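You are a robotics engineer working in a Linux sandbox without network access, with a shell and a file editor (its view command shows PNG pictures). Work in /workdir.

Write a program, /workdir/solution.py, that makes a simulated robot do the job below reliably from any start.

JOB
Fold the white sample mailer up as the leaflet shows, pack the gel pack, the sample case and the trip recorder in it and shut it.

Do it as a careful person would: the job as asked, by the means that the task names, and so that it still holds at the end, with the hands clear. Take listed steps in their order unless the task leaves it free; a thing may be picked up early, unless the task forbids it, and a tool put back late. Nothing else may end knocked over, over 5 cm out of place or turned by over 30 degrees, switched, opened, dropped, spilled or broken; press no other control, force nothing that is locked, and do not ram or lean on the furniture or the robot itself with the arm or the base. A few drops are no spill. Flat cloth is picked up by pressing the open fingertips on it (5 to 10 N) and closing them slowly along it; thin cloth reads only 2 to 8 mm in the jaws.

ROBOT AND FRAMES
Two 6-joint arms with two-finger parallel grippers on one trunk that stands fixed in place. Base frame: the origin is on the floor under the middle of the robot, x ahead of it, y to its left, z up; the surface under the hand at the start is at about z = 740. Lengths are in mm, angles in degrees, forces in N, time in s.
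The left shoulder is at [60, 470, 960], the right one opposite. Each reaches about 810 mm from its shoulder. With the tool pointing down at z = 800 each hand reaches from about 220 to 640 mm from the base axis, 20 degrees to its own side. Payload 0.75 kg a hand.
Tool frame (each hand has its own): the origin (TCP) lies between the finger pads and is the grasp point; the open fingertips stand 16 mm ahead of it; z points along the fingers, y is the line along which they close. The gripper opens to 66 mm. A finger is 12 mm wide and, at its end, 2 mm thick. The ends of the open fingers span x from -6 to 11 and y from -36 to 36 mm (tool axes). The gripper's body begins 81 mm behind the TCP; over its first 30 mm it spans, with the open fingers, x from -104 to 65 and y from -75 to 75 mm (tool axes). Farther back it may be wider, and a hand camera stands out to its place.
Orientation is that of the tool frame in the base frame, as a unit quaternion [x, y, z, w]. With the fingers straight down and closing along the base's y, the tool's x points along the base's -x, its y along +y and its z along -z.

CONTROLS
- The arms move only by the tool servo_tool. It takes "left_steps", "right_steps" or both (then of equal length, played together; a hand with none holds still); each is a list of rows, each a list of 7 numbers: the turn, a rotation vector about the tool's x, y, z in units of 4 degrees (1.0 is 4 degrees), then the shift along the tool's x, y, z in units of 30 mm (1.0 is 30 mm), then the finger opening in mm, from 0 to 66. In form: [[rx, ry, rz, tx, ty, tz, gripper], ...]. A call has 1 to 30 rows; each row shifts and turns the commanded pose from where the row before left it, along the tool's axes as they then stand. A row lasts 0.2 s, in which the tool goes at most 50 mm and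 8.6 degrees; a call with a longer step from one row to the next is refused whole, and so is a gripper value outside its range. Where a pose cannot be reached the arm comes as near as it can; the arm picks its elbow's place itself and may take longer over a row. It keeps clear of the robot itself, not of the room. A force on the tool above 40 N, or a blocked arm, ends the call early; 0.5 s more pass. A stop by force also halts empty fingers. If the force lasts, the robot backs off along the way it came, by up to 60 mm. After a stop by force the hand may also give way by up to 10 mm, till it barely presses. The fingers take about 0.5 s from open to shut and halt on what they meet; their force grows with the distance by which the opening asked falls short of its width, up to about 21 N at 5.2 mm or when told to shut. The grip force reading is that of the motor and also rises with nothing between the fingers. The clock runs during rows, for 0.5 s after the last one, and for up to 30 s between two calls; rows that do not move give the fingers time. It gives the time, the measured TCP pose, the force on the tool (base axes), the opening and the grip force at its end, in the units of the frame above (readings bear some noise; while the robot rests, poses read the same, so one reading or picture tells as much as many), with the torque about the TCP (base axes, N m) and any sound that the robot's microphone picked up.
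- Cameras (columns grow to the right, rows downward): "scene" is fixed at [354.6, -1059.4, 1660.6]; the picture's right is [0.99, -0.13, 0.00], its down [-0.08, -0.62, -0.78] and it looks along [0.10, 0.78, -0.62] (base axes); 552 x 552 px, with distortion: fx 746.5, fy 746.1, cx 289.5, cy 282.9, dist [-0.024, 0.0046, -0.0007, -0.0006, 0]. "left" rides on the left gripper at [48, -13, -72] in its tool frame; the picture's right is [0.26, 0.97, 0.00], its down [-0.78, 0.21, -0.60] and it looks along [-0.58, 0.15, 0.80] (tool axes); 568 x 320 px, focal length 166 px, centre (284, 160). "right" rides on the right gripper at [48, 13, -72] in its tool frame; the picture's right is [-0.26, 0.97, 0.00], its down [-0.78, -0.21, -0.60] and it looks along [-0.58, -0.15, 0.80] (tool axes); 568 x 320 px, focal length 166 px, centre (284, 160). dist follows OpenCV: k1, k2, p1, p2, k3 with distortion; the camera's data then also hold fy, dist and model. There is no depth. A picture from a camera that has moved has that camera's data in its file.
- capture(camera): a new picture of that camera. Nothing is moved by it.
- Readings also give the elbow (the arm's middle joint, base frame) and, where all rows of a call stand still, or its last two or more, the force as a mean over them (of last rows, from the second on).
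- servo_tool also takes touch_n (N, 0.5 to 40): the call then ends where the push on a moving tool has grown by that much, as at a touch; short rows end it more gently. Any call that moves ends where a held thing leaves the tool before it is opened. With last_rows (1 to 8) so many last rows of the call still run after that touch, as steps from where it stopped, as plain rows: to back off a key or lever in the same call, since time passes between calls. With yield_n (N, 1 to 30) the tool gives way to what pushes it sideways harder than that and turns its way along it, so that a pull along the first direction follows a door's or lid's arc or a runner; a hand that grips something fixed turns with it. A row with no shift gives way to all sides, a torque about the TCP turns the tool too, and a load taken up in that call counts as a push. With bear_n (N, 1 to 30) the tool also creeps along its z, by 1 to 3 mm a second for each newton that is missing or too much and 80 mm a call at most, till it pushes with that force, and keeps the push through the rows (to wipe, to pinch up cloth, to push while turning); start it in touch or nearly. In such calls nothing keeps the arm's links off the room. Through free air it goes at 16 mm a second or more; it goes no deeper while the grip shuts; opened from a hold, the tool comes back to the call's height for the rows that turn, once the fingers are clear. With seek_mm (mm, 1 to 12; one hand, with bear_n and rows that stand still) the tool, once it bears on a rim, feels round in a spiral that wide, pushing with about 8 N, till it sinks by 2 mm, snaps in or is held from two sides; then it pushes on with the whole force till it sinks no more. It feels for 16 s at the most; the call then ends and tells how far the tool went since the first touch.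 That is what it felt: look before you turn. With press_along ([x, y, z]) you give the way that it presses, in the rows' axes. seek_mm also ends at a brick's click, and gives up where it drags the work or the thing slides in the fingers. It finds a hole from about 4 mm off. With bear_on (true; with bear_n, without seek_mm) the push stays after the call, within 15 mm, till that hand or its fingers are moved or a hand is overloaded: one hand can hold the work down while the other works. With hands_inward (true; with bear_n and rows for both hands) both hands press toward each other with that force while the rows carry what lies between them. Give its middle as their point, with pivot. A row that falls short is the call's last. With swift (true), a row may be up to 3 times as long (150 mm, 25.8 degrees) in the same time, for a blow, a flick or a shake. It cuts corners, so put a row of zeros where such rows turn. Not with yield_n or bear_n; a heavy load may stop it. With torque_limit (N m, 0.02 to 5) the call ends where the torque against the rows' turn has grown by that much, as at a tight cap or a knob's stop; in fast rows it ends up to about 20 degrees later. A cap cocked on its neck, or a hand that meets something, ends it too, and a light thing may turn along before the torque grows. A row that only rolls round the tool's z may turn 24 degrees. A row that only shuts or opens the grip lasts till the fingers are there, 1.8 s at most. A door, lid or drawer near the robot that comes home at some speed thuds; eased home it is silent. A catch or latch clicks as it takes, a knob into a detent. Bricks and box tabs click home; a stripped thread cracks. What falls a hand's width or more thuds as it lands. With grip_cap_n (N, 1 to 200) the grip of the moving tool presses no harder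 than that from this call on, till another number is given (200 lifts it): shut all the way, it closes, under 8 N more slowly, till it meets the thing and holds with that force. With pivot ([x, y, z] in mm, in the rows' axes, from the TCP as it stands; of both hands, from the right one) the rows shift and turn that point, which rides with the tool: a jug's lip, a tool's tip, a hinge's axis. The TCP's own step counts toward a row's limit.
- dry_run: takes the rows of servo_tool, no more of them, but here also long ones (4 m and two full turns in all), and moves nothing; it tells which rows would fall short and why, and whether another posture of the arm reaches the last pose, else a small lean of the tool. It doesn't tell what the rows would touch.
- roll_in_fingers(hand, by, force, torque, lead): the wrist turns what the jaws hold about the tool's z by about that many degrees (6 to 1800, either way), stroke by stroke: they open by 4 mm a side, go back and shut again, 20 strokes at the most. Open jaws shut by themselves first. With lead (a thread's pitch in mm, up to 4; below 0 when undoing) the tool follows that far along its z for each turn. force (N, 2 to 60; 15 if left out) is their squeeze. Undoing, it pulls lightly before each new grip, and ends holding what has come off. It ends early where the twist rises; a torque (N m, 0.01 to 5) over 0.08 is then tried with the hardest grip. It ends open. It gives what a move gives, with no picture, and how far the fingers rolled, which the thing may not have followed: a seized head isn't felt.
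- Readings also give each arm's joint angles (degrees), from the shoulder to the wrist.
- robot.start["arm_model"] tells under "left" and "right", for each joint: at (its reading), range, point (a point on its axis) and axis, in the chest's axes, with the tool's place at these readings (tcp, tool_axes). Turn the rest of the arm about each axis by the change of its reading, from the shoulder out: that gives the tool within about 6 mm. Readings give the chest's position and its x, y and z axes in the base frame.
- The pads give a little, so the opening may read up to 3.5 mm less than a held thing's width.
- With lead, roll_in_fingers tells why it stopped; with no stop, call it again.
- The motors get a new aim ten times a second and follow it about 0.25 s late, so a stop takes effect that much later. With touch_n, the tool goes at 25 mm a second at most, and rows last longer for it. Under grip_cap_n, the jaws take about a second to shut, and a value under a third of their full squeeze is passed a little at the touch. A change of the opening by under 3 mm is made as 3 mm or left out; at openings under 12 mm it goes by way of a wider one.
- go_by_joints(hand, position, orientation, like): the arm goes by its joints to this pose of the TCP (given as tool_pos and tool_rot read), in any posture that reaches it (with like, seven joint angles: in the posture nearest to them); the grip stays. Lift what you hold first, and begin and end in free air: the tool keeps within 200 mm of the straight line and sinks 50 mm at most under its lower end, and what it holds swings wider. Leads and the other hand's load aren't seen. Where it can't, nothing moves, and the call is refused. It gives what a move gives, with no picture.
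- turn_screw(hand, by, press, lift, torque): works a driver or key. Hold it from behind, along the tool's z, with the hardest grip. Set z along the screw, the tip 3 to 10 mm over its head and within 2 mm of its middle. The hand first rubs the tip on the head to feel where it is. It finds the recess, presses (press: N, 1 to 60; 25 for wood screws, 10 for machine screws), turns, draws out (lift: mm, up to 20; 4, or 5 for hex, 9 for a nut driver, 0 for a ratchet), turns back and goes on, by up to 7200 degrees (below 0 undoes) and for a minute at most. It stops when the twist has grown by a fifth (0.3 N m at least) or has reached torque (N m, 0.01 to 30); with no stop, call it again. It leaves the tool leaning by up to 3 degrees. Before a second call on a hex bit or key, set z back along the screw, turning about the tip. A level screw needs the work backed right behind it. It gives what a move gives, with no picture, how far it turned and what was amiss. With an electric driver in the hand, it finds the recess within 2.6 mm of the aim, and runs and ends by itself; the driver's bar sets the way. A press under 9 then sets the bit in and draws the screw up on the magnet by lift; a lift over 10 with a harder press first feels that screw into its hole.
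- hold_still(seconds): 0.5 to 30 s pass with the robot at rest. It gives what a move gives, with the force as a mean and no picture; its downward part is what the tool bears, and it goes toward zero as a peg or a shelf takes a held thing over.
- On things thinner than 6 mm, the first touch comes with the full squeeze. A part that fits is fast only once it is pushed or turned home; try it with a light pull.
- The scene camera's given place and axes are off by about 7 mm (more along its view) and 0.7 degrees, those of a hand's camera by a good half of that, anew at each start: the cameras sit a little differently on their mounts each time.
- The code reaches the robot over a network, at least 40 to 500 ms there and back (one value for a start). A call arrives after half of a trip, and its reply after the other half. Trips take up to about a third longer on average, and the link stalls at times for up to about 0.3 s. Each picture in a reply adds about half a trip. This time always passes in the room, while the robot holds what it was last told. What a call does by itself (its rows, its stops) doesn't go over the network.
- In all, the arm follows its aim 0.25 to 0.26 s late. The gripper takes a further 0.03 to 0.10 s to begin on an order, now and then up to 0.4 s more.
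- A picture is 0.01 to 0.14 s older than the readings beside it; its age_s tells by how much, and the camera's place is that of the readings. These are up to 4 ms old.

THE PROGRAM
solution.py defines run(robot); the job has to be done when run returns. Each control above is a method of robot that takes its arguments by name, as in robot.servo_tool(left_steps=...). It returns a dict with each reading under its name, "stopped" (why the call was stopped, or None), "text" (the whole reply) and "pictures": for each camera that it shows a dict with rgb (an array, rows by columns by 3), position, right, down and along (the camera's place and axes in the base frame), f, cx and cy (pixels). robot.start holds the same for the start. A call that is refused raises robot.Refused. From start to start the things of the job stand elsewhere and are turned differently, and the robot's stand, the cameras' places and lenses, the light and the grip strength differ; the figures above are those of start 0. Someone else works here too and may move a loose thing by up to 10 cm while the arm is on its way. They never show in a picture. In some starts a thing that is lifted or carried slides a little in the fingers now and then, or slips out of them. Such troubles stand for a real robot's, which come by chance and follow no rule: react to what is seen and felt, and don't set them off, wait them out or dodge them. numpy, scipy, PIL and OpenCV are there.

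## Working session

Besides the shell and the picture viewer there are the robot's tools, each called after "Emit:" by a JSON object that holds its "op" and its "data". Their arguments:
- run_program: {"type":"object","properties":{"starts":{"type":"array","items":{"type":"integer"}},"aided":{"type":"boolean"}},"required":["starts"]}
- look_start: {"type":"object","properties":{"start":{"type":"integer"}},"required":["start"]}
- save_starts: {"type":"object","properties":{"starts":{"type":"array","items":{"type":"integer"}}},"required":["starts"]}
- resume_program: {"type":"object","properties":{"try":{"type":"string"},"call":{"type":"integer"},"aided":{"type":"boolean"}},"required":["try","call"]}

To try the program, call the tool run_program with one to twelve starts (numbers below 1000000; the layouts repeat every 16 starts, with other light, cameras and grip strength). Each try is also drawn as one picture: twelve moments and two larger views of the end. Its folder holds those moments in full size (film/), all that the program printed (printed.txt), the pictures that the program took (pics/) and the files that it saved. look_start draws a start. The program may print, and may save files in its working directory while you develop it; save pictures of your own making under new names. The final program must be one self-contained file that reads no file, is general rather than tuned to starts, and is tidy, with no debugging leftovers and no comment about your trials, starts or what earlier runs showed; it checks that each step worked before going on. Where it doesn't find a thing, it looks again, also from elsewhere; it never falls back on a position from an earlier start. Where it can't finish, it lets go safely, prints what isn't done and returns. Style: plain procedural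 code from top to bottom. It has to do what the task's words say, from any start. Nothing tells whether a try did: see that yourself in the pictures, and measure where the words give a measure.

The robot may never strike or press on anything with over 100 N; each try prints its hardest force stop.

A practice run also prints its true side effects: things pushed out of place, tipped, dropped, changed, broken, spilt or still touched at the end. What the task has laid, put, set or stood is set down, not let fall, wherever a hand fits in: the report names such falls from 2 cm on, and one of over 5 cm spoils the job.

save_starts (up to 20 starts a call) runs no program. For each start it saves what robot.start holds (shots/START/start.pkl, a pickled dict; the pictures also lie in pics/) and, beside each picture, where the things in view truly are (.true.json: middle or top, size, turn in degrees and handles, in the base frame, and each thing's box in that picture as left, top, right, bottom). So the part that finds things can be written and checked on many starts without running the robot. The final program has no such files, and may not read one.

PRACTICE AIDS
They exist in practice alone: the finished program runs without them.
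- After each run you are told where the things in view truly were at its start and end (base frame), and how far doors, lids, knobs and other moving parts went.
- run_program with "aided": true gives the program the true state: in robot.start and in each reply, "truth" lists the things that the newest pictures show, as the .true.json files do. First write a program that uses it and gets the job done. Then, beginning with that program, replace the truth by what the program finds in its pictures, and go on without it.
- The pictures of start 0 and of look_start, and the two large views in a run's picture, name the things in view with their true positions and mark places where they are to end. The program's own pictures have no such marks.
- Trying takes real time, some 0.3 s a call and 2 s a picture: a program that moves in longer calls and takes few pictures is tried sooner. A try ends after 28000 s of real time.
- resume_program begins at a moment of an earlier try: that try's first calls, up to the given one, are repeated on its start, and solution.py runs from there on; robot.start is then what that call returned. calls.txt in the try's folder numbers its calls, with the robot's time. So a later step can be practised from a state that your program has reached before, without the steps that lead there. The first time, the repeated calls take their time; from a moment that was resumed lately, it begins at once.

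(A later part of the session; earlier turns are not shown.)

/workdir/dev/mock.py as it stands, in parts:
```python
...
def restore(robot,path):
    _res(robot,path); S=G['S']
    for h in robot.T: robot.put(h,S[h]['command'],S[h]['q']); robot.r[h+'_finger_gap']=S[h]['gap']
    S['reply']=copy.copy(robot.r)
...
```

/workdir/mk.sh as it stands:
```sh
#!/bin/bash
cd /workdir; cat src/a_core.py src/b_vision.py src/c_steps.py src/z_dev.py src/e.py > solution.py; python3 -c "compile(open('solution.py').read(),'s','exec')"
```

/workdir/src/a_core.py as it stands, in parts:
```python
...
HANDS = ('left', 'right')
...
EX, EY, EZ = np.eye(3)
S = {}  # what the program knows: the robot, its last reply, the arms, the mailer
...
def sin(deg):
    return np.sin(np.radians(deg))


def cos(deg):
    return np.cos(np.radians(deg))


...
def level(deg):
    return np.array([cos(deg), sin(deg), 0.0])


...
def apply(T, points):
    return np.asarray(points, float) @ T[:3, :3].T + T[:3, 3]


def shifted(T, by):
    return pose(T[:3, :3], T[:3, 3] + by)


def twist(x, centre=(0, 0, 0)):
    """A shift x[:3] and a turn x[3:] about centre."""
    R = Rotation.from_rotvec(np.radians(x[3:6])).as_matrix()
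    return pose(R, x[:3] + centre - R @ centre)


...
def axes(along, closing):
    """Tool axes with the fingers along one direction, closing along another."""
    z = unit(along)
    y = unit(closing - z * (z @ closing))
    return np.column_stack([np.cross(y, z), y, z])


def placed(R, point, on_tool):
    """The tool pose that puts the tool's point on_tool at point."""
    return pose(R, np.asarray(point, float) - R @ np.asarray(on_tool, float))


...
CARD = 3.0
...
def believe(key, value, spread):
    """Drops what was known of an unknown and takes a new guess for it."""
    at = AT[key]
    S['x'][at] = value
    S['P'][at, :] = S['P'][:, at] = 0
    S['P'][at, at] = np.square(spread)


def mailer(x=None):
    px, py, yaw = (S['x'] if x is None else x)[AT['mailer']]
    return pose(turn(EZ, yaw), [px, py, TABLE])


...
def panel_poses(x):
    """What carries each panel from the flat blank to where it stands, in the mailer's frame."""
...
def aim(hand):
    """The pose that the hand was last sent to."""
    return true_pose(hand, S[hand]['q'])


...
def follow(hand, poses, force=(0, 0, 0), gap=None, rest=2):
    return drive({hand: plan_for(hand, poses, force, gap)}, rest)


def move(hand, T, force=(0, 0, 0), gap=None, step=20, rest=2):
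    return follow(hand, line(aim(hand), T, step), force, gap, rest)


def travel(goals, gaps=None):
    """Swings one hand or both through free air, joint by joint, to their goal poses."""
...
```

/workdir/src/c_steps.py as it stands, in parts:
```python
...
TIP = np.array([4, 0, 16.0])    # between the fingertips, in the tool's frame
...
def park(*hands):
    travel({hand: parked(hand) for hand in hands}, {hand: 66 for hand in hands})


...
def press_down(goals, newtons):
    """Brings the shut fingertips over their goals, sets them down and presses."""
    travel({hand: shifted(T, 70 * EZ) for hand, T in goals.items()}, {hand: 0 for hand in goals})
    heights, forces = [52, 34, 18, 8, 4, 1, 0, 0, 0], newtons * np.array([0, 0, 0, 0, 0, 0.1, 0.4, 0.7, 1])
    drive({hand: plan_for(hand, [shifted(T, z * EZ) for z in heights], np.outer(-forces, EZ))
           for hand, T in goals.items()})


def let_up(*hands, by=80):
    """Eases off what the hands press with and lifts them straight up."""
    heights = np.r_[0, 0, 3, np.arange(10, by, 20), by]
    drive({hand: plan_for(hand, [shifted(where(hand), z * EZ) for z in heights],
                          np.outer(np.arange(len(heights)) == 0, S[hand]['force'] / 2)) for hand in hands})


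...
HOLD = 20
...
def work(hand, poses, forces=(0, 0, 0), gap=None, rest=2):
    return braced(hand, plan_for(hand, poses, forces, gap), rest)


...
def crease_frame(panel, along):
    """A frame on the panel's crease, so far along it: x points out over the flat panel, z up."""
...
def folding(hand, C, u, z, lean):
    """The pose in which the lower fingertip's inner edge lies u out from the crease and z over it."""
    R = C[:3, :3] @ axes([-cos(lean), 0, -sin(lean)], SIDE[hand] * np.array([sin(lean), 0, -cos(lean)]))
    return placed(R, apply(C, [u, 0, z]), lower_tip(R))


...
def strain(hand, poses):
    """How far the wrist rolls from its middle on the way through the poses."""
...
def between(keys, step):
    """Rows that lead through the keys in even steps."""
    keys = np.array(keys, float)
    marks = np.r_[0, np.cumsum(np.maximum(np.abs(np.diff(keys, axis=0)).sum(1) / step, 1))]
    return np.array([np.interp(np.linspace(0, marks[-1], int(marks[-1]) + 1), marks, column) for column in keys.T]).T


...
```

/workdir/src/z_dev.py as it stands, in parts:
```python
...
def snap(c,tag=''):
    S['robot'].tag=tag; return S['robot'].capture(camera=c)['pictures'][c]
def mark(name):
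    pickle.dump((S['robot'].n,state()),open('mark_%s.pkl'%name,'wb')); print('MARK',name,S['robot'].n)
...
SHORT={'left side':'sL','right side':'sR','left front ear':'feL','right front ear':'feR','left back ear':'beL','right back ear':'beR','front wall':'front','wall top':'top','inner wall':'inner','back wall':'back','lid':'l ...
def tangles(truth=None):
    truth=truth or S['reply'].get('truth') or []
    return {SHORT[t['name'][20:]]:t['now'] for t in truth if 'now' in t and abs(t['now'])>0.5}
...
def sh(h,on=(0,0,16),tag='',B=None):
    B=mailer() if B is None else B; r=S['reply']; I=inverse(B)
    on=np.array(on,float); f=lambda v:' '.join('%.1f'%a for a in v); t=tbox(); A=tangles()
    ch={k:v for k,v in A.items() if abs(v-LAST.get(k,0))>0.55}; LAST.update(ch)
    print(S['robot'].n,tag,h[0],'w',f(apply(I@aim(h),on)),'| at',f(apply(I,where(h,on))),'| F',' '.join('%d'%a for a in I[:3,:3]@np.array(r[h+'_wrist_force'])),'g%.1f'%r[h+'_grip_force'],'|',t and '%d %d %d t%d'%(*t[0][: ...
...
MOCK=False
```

```bash
cd /workdir; cat >> src/c_steps.py <<'E'


# ---------------------------------------------------------------- the lid

def poking(hand, C, spot, lean):
    """The pose in which the shut fingertips are at spot, out from a crease and over it."""
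    return placed(folding(hand, C, 0, 0, lean)[:3, :3], apply(C, [spot[0], 0, spot[1]]), TIP)


def hold_front_wall(hand):
    press_down({hand: poking(hand, crease_frame('front wall', 0)[0], (-4, 46), 45)}, HOLD)
    sh(hand, TIP, 'hold')


def lift_lid(hand, end=50):
    """Takes the lid by its near wing and lifts it off the table."""
    T, C = mailer() @ panel_poses(S['x'])['left wing'], crease_frame('back wall', 0)[0]
    up, hinge = -T[:3, 0], C[:3, 3]
    grips = [placed(axes(-up * cos(35) - T[:3, 1] * sin(35), sign * T[:3, 2]), apply(T, [-87 - 16, 150, CARD / 2]), TIP)
             for sign in (1, -1)]

    def raised(grip, a):
        return twist(np.r_[0, 0, 0, -a * C[:3, 1]], hinge) @ grip

    grip = min(grips, key=lambda G: strain(hand, [raised(G, a) for a in range(0, end, 8)]))
    travel({hand: shifted(grip, -55 * grip[:3, 2])}, {hand: 26})
    move(hand, grip, step=12)
    follow(hand, [grip], gap=0); sh(hand, TIP, 'grip')
    angles = np.linspace(0, end, 10)
    work(hand, [raised(grip, a) for a in angles], [2.5 * (EZ * cos(a) - C[:3, 0] * sin(a)) for a in angles], rest=12); sh(hand, TIP, 'raised')
    work(hand, [raised(grip, a) for a in np.linspace(end, end / 2, 5)])
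    T = aim(hand)
    follow(hand, [shifted(T, -d * T[:3, 2]) for d in (0, 0, 0, 10, 30, 55)], gap=24); sh(hand, TIP, 'off')


def on_lid(back, lid):
    """A spot on the outside of the lid: so far out from the back wall's crease and so far over it."""
    return (43 * level(back) + 86 * level(back + lid) + 3.5 * level(back + lid - 90))[:2]


def push_lid(hand, C, keys, newtons, rest):
    rows = between(keys, 6)
    forces = [f * (cos(sum(row)) * EZ - sin(sum(row)) * C[:3, 0]) for row, f in zip(rows, np.linspace(*newtons, len(rows)))]
    work(hand, [poking(hand, C, on_lid(*row), 45) for row in rows], forces, rest=rest); sh(hand, TIP, 'lid %d %d' % tuple(rows[-1]))


def get_behind_lid(hand, C, back):
    T = poking(hand, C, on_lid(back, 0), 45)
    travel({hand: shifted(T, 45 * C[:3, 0] + 30 * EZ)}, {hand: 0})
    move(hand, shifted(T, 45 * C[:3, 0]))
    move(hand, T, step=10); sh(hand, TIP, 'behind')
E
cat > src/e.py <<'E'
LONG={v:k.replace('lid wing','wing').replace('lid flap','flap') for k,v in SHORT.items()}
def angs(**kw):
    for k,v in {**({} if MOCK else tangles()),**(kw if MOCK else {})}.items(): believe(LONG[k],v,2)
def main(robot):
    restore(robot,'/workdir/runs/047_start3/mark_rolled.pkl'); believe('left wing',92,2)
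    hold_front_wall('right')
    lift_lid('left'); mark('lifted')
    hand='left'; C=crease_frame('back wall',0)[0]
    get_behind_lid(hand,C,15)
    push_lid(hand,C,[[15,0],[50,6]],(0,2),0)
    push_lid(hand,C,[[50,6],[90,10]],(2,2.5),12); mark('up')
    for a,b in ((10,35),(35,55),(55,68),(68,76),(76,84),(84,92)):
        push_lid(hand,C,[[90,a],[90,b]],(3,3),0)
    follow(hand,[aim(hand)]*3,-12*EZ); sh(hand,TIP,'press'); mark('shut')
    let_up('left',by=110); sh(hand,TIP,'off')
    let_up('right'); park(*HANDS); snap('scene')
E
./mk.sh; python3 dev/mock.py 3 2>&1 | tail -12
```

```text
MARK lifted 222
MARK up 227
   !! call 232 braced hands 23 low 55 leaflet 501 platform 181
   !! call 233 braced hands 20 low 53 leaflet 501 platform 181
   !! call 234 follow hands 20 low 53 leaflet 501 platform 181
MARK shut 234
   !! call 235 let_up hands 20 low 53 leaflet 501 platform 181
   !! call 237 travel hands 2 low 138 leaflet 462 platform 85
time 55 calls 23
```

View /workdir/runs/047_start3/film/11_576s.png

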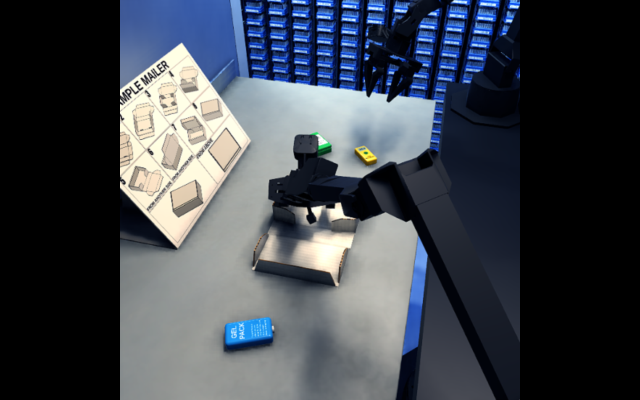

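```bash
cd /workdir; ls; wc -l src/*.py; cat mk.sh; cat src/a_core.py
```

```text
dev
mk.sh
pics
runs
shots
solution.py
src
start0
v
  404 src/a_core.py
  297 src/b_vision.py
  418 src/c_steps.py
   16 src/e.py
   62 src/z_dev.py
 1197 total
#!/bin/bash
cd /workdir; cat src/a_core.py src/b_vision.py src/c_steps.py src/z_dev.py src/e.py > solution.py; python3 -c "compile(open('solution.py').read(),'s','exec')"
"""Folds the sample mailer, packs it and shuts it.

Lengths are in mm, angles in degrees, forces in N. Poses are 4 x 4 matrices.
The mailer's frame has its origin under the middle of the floor, X along the
front wall and Y toward the lid.
"""
import re

import cv2
import numpy as np
from scipy.spatial.transform import Rotation

HANDS = ('left', 'right')
SIDE = {'left': 1, 'right': -1}
OTHER = {'left': 'right', 'right': 'left'}
TABLE = 740.0
EX, EY, EZ = np.eye(3)

S = {}  # what the program knows: the robot, its last reply, the arms, the mailer


class Trouble(Exception):
    """A step can't be finished."""


# ---------------------------------------------------------------- geometry

def sin(deg):
    return np.sin(np.radians(deg))


def cos(deg):
    return np.cos(np.radians(deg))


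def wrap(deg, period=360):
    return (deg + period / 2) % period - period / 2


def unit(v):
    return np.array(v, float) / np.linalg.norm(v)


def heading(v):
    return np.degrees(np.arctan2(v[1], v[0]))


def level(deg):
    return np.array([cos(deg), sin(deg), 0.0])


def turn(axis, deg):
    x, y, z = axis
    k = np.array([[0, -z, y], [z, 0, -x], [-y, x, 0]]) / np.linalg.norm(axis)
    return np.eye(3) + sin(deg) * k + (1 - cos(deg)) * k @ k


def turn_vector(R):
    return np.degrees(Rotation.from_matrix(R).as_rotvec())


def pose(R, p):
    T = np.eye(4)
    T[:3, :3], T[:3, 3] = R, p
    return T


def inverse(T):
    return pose(T[:3, :3].T, -T[:3, :3].T @ T[:3, 3])


def apply(T, points):
    return np.asarray(points, float) @ T[:3, :3].T + T[:3, 3]


def shifted(T, by):
    return pose(T[:3, :3], T[:3, 3] + by)


def twist(x, centre=(0, 0, 0)):
    """A shift x[:3] and a turn x[3:] about centre."""
    R = Rotation.from_rotvec(np.radians(x[3:6])).as_matrix()
    return pose(R, x[:3] + centre - R @ centre)


def difference(A, B):
    """The twist that leads from A to B, in A's axes."""
    D = inverse(A) @ B
    return np.r_[D[:3, 3], turn_vector(D[:3, :3])]


def axes(along, closing):
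    """Tool axes with the fingers along one direction, closing along another."""
    z = unit(along)
    y = unit(closing - z * (z @ closing))
    return np.column_stack([np.cross(y, z), y, z])


def placed(R, point, on_tool):
    """The tool pose that puts the tool's point on_tool at point."""
    return pose(R, np.asarray(point, float) - R @ np.asarray(on_tool, float))


def line(A, B, step=20, angle=5):
    """Poses from A (left out) to B."""
    d = difference(A, B)
    n = int(np.ceil(max(np.linalg.norm(d[:3]) / step, np.linalg.norm(d[3:]) / angle, 1)))
    return [A @ twist(d * (i + 1) / n) for i in range(n)]


# ---------------------------------------------------------------- the mailer's blank

def mirrored(points):
    return [(-x, y) for x, y in reversed(points)]


def both_halves(points):
    return points + mirrored(points)


def blank():
    """For each panel: its parent, a point and the axis of its crease, and its outline."""
    panels = {
        'floor': (None, (0, 0), (1, 0), both_halves([(91.5, -56.6), (91.5, 56.6)])),
        'front wall': ('floor', (0, -56.6), (-1, 0), both_halves([(92, -99.6), (92, -56.6)])),
        'wall top': ('front wall', (0, -99.6), (-1, 0), both_halves([(88.4, -106.6), (88.4, -99.6)])),
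        'inner wall': ('wall top', (0, -106.6), (-1, 0), both_halves(
            [(32.5, -146), (35, -149), (66, -149), (68.5, -146), (86, -146), (88.4, -106.6)])),
        'back wall': ('floor', (0, 56.6), (1, 0), both_halves([(92, 56.6), (92, 99.7)])),
        'lid': ('back wall', (0, 99.7), (1, 0), both_halves([(87, 99.7), (87, 202.7)])),
        'flap': ('lid', (0, 202.7), (1, 0), both_halves([(81.8, 202.7), (71.3, 236.6)]))}
    for s, name, flip in ((1, 'right ', list), (-1, 'left ', mirrored)):
        panels[name + 'side'] = ('floor', (91.5 * s, 0), (0, -s), flip(
            [(91.5, -53.3), (134.6, -53.3), (134.6, 53.3), (91.5, 53.3)]))
        panels[name + 'front ear'] = (name + 'side', (0, -53.3), (-1, 0), flip(
            [(94.5, -53.3), (94.5, -108.4), (123, -108.4), (132.3, -89), (132.5, -53.3)]))
        panels[name + 'back ear'] = (name + 'side', (0, 53.3), (1, 0), flip(
            [(94.5, 53.3), (132.5, 53.3), (132.4, 83), (122.5, 102.5), (94.5, 102.5)]))
        panels[name + 'wing'] = ('lid', (87 * s, 0), (0, -s), flip(
            [(87, 105.3), (95, 107), (101, 111.3), (112.5, 125), (122.2, 143), (122.2, 181), (87, 195.2)]))
    return panels


PANELS = blank()
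CREASES = list(PANELS)[1:]
SLOT = [(31.8, -52), (31.8, -47.5), (68.7, -47.5), (68.7, -52)]
CARD = 3.0


# ---------------------------------------------------------------- what has to be estimated

def unknowns():
    """Where each unknown lies in the estimate, and how far off it may be at first."""
    parts = {'mailer': [300, 300, 180], 'scene': [6, 6, 14, 0.6, 0.6, 0.6]}
    for hand in HANDS:
        parts[hand, 'joints'] = [1.2, 0.8, 0.8, 2.5, 2.5, 2.5]
        parts[hand, 'stand'] = [6, 4, 3, 0.4, 0.4, 0.1]
        parts[hand, 'camera'] = [4, 4, 8, 0.3, 0.3, 0.3]
        parts[hand, 'rest'] = [0.7, 0.7, 0.7, 0.15, 0.15, 0.15]
    parts.update({name: [0.1] for name in CREASES})
    ends = np.cumsum([len(v) for v in parts.values()])
    at = {key: np.arange(end - len(v), end) for (key, v), end in zip(parts.items(), ends)}
    return at, np.concatenate(list(parts.values()))


AT, SPREAD = unknowns()


def believe(key, value, spread):
    """Drops what was known of an unknown and takes a new guess for it."""
    at = AT[key]
    S['x'][at] = value
    S['P'][at, :] = S['P'][:, at] = 0
    S['P'][at, at] = np.square(spread)


def mailer(x=None):
    px, py, yaw = (S['x'] if x is None else x)[AT['mailer']]
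    return pose(turn(EZ, yaw), [px, py, TABLE])


def angle_of(panel):
    return S['x'][AT[panel][0]]


def panel_poses(x):
    """What carries each panel from the flat blank to where it stands, in the mailer's frame."""
    poses = {'floor': np.eye(4)}
    for name in CREASES:
        parent, point, axis, _ = PANELS[name]
        R, p = turn([*axis, 0], x[AT[name][0]]), np.array([*point, CARD / 2])
        poses[name] = poses[parent] @ pose(R, p - R @ p)
    return poses


def given_pose(picture):
    R = np.column_stack([picture['right'], picture['down'], picture['along']])
    return pose(Rotation.from_matrix(R).as_matrix(), picture['position'])


# ---------------------------------------------------------------- arms

JOINTS = [0, 1, 3, 4, 5, 6]
LOWEST = np.array([-170, -100, 8, -165, 10, -170])
HIGHEST = np.array([170, 68, 170, 165, 122, 170])
FRICTION = np.array([0.14, 0.68, 0.43, 0.2, 0.22, 0.1])     # degrees of lag
STIFFNESS = np.array([1350, 4600, 6000, 700, 1850, 400])    # N mm per degree
DROOP = np.array([0, -0.15, 0, 0, 0, 0])
CHEST = np.array([0, 0, 960.0])


def forward(hand, q):
    """The tool's pose by the arm's model, and its change per degree of each joint."""
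    model = S[hand]['model']
    R, t, columns = np.eye(3), CHEST, []
    for angle, k in zip(q, JOINTS):
        axis, point = unit(model['axis'][k]), np.array(model['point'][k])
        columns.append((R @ axis, R @ point + t))
        Q = turn(axis, angle - model['at'][k])
        t, R = t + R @ (point - Q @ point), R @ Q
    T = pose(R @ S[hand]['tool axes'], R @ model['tcp'] + t)
    a, p = np.array(columns).transpose(1, 0, 2)
    return T, np.vstack([np.radians(np.cross(a, T[:3, 3] - p).T), a.T])


def shoulder(hand):
    return CHEST + S[hand]['model']['point'][1]


def backward(hand, T, q):
    """Joint angles near q for a pose by the model, and how far they miss it."""
    q, weight = np.array(q, float), np.array([1, 1, 1, 3.5, 3.5, 3.5])
    for _ in range(30):
        C, J = forward(hand, q)
        miss = weight * np.r_[T[:3, 3] - C[:3, 3], turn_vector(T[:3, :3] @ C[:3, :3].T)]
        if np.linalg.norm(miss) < 0.02:
            break
        J = J * weight[:, None]
        step = np.linalg.solve(J.T @ J + 1e-3 * np.eye(6), J.T @ miss)
        q += step * min(1, 25 / np.abs(step).max())
    return q, np.linalg.norm(miss)


def true_pose(hand, q, x=None):
    """Where the tool truly is at these joint readings, by the estimate x."""
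    x = S['x'] if x is None else x
    return (twist(x[AT[hand, 'stand']], shoulder(hand)) @ forward(hand, q + x[AT[hand, 'joints']])[0]
            @ twist(x[AT[hand, 'rest']]))


def joints_for(hand, T, near):
    """The joint readings at which the tool truly is at T, or None."""
    stand, offsets, rest = (S['x'][AT[hand, part]] for part in ('stand', 'joints', 'rest'))
    q, miss = backward(hand, inverse(twist(stand, shoulder(hand))) @ T @ inverse(twist(rest)), near + offsets)
    q = q - offsets
    return q if miss < 0.5 and np.all(q > LOWEST) and np.all(q < HIGHEST) else None


def posture_for(hand, T):
    """Joint readings for T with the elbow up and the wrist bent down, or None."""
    wrist = T[:3, 3] - 200 * T[:3, 2] - shoulder(hand)
    if np.linalg.norm(wrist) > 604:
        return None
    for roll in (0, 120, -120):
        seed = np.array([-SIDE[hand] * heading(wrist), 20, 80, 0, 70, roll])
        q = joints_for(hand, T, seed)
        if q is not None:
            return q
    return None


def read_pose(hand):
    reply = S['reply']
    return pose(Rotation.from_quat(reply[hand + '_tool_rot']).as_matrix(), reply[hand + '_tool_pos'])


def read_joints(hand):
    return backward(hand, read_pose(hand), np.array(S['reply'][hand + '_joint angles'])[JOINTS])[0]


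def where(hand, on_tool=None):
    """The tool's pose as it stands, or the place of a point of it."""
    T = true_pose(hand, read_joints(hand))
    return T if on_tool is None else apply(T, on_tool)


def aim(hand):
    """The pose that the hand was last sent to."""
    return true_pose(hand, S[hand]['q'])


def begin(robot):
    S.update(robot=robot, reply=robot.start, x=np.zeros(len(SPREAD)), P=np.diag(SPREAD ** 2))
    for hand in HANDS:
        model = robot.start['arm_model'][hand]
        S[hand] = {'model': model, 'gap': 66.0, 'force': np.zeros(3), 'trips': 0,
                   'tool axes': Rotation.from_matrix(np.array(model['tool_axes']).T).as_matrix()}
        S[hand].update(command=read_pose(hand), q=read_joints(hand),
                       mount=inverse(read_pose(hand)) @ given_pose(robot.start['pictures'][hand]))


def give(hand, q, force):
    """How far the joints give when the fingertips press with that force."""
    return np.degrees(forward(hand, q)[1][:3].T @ force) / STIFFNESS


def drive(plans, rest=2, lead=1):
    """Plays, for each hand, a list of (joint readings, force to press with, finger gap).

    The joints are soft, so each command leads by what friction and that force
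    take. Returns False if the robot stopped the move.
    """
    commands = {}
    count = max(len(plan) for plan in plans.values()) + rest
    for hand, plan in plans.items():
        arm, sense, commands[hand] = S[hand], np.zeros(6), []
        for i in range(count):
            q, force, gap = plan[min(i, len(plan) - 1)]
            push, before = give(hand, q, force), give(hand, arm['q'], arm['force'])
            sense = np.clip(sense + (q + push - arm['q'] - before) / 0.08, -1, 1) * (i < count - 1 or rest == 0)
            commands[hand].append((forward(hand, q + lead * FRICTION * sense + DROOP + push)[0], gap))
            arm.update(q=q, force=force, gap=gap)
    return play(commands)


def play(commands):
    """Sends the hands through their lists of (commanded pose, finger gap)."""
    rows, source = {hand: [] for hand in commands}, []
    for i, aims in enumerate(zip(*commands.values())):
        parts = max(len(line(S[hand]['command'], T, 48, 8.4)) for hand, (T, _) in zip(commands, aims))
        source += [i] * parts
        for hand, (T, gap) in zip(commands, aims):
            for left in range(parts, 0, -1):
                d = difference(S[hand]['command'], T) / left
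                rows[hand].append([*map(float, np.r_[d[3:] / 4, d[:3] / 30]), float(gap)])
                S[hand]['command'] = S[hand]['command'] @ twist(d)
    for i in range(0, len(source), 30):
        S['reply'] = S['robot'].servo_tool(**{hand + '_steps': r[i:i + 30] for hand, r in rows.items()})
        if S['reply']['stopped']:
            for hand in HANDS:
                S[hand].update(command=read_pose(hand), trips=0)
            slip = re.search(r'row (\d+).*left the tool', S['reply']['stopped'])
            if slip:
                done = source[min(i + int(slip[1]), len(source)) - 1]
                return play({hand: aims[done + 1:] or aims[-1:] for hand, aims in commands.items()})
            for hand in HANDS:
                S[hand].update(q=read_joints(hand), force=np.zeros(3))
            return False
    return True


def take_bearings(hand):
    """At rest in free air, corrects the tally of the commands by where the arm has got to."""
    arm = S[hand]
    arm['trips'] = arm.get('trips', 0) + 1
    miss = difference(forward(hand, arm['q'])[0], read_pose(hand))
    if np.linalg.norm(miss[:3]) > 4: print('   miss', hand, miss)
    arm['command'] = arm['command'] @ twist(miss * max(1 / arm['trips'], 0.4))


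def plan_for(hand, poses, force=(0, 0, 0), gap=None):
    """A plan through the poses; force and gap are one value or one for each pose."""
    forces = np.broadcast_to(np.array(force, float), (len(poses), 3))
    gaps = np.broadcast_to(S[hand]['gap'] if gap is None else gap, len(poses))
    q, plan = S[hand]['q'], []
    for T, f, g in zip(poses, forces, gaps):
        q = joints_for(hand, T, q)
        if q is None:
            raise Trouble(f'the {hand} hand does not reach {T[:3, 3].round()}')
        plan.append((q, f, g))
    return plan


def follow(hand, poses, force=(0, 0, 0), gap=None, rest=2):
    return drive({hand: plan_for(hand, poses, force, gap)}, rest)


def move(hand, T, force=(0, 0, 0), gap=None, step=20, rest=2):
    return follow(hand, line(aim(hand), T, step), force, gap, rest)


def travel(goals, gaps=None):
    """Swings one hand or both through free air, joint by joint, to their goal poses."""
    plans = {}
    for hand, T in goals.items():
        q0, q1 = S[hand]['q'], posture_for(hand, T)
        if q1 is None:
            raise Trouble(f'the {hand} hand does not reach {T[:3, 3].round()}')
        gap = (gaps or {}).get(hand, S[hand]['gap'])
        marks = [true_pose(hand, q) for q in np.linspace(q0, q1, 6)]
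        size = np.sum([np.abs(np.linalg.norm(difference(A, B).reshape(2, 3), axis=1))
                       for A, B in zip(marks, marks[1:])], axis=0)
        n = int(max(size[0] / 30, size[1] / 5.5)) + 2
        plans[hand] = []
        for share in (1 - cos(np.linspace(0, 180, n + 1)[1:])) / 2:
            q = q0 + (q1 - q0) * share
            C = true_pose(hand, q)
            sag = marks[0][2, 3] + (T[2, 3] - marks[0][2, 3]) * share - C[2, 3]
            raised = joints_for(hand, shifted(C, sag * EZ), q) if sag > 1 else None
            plans[hand].append((q if raised is None else raised, np.zeros(3), gap))
    if not drive(plans):
        raise Trouble('an arm met something on its way')
    for hand in goals:
        take_bearings(hand)
```

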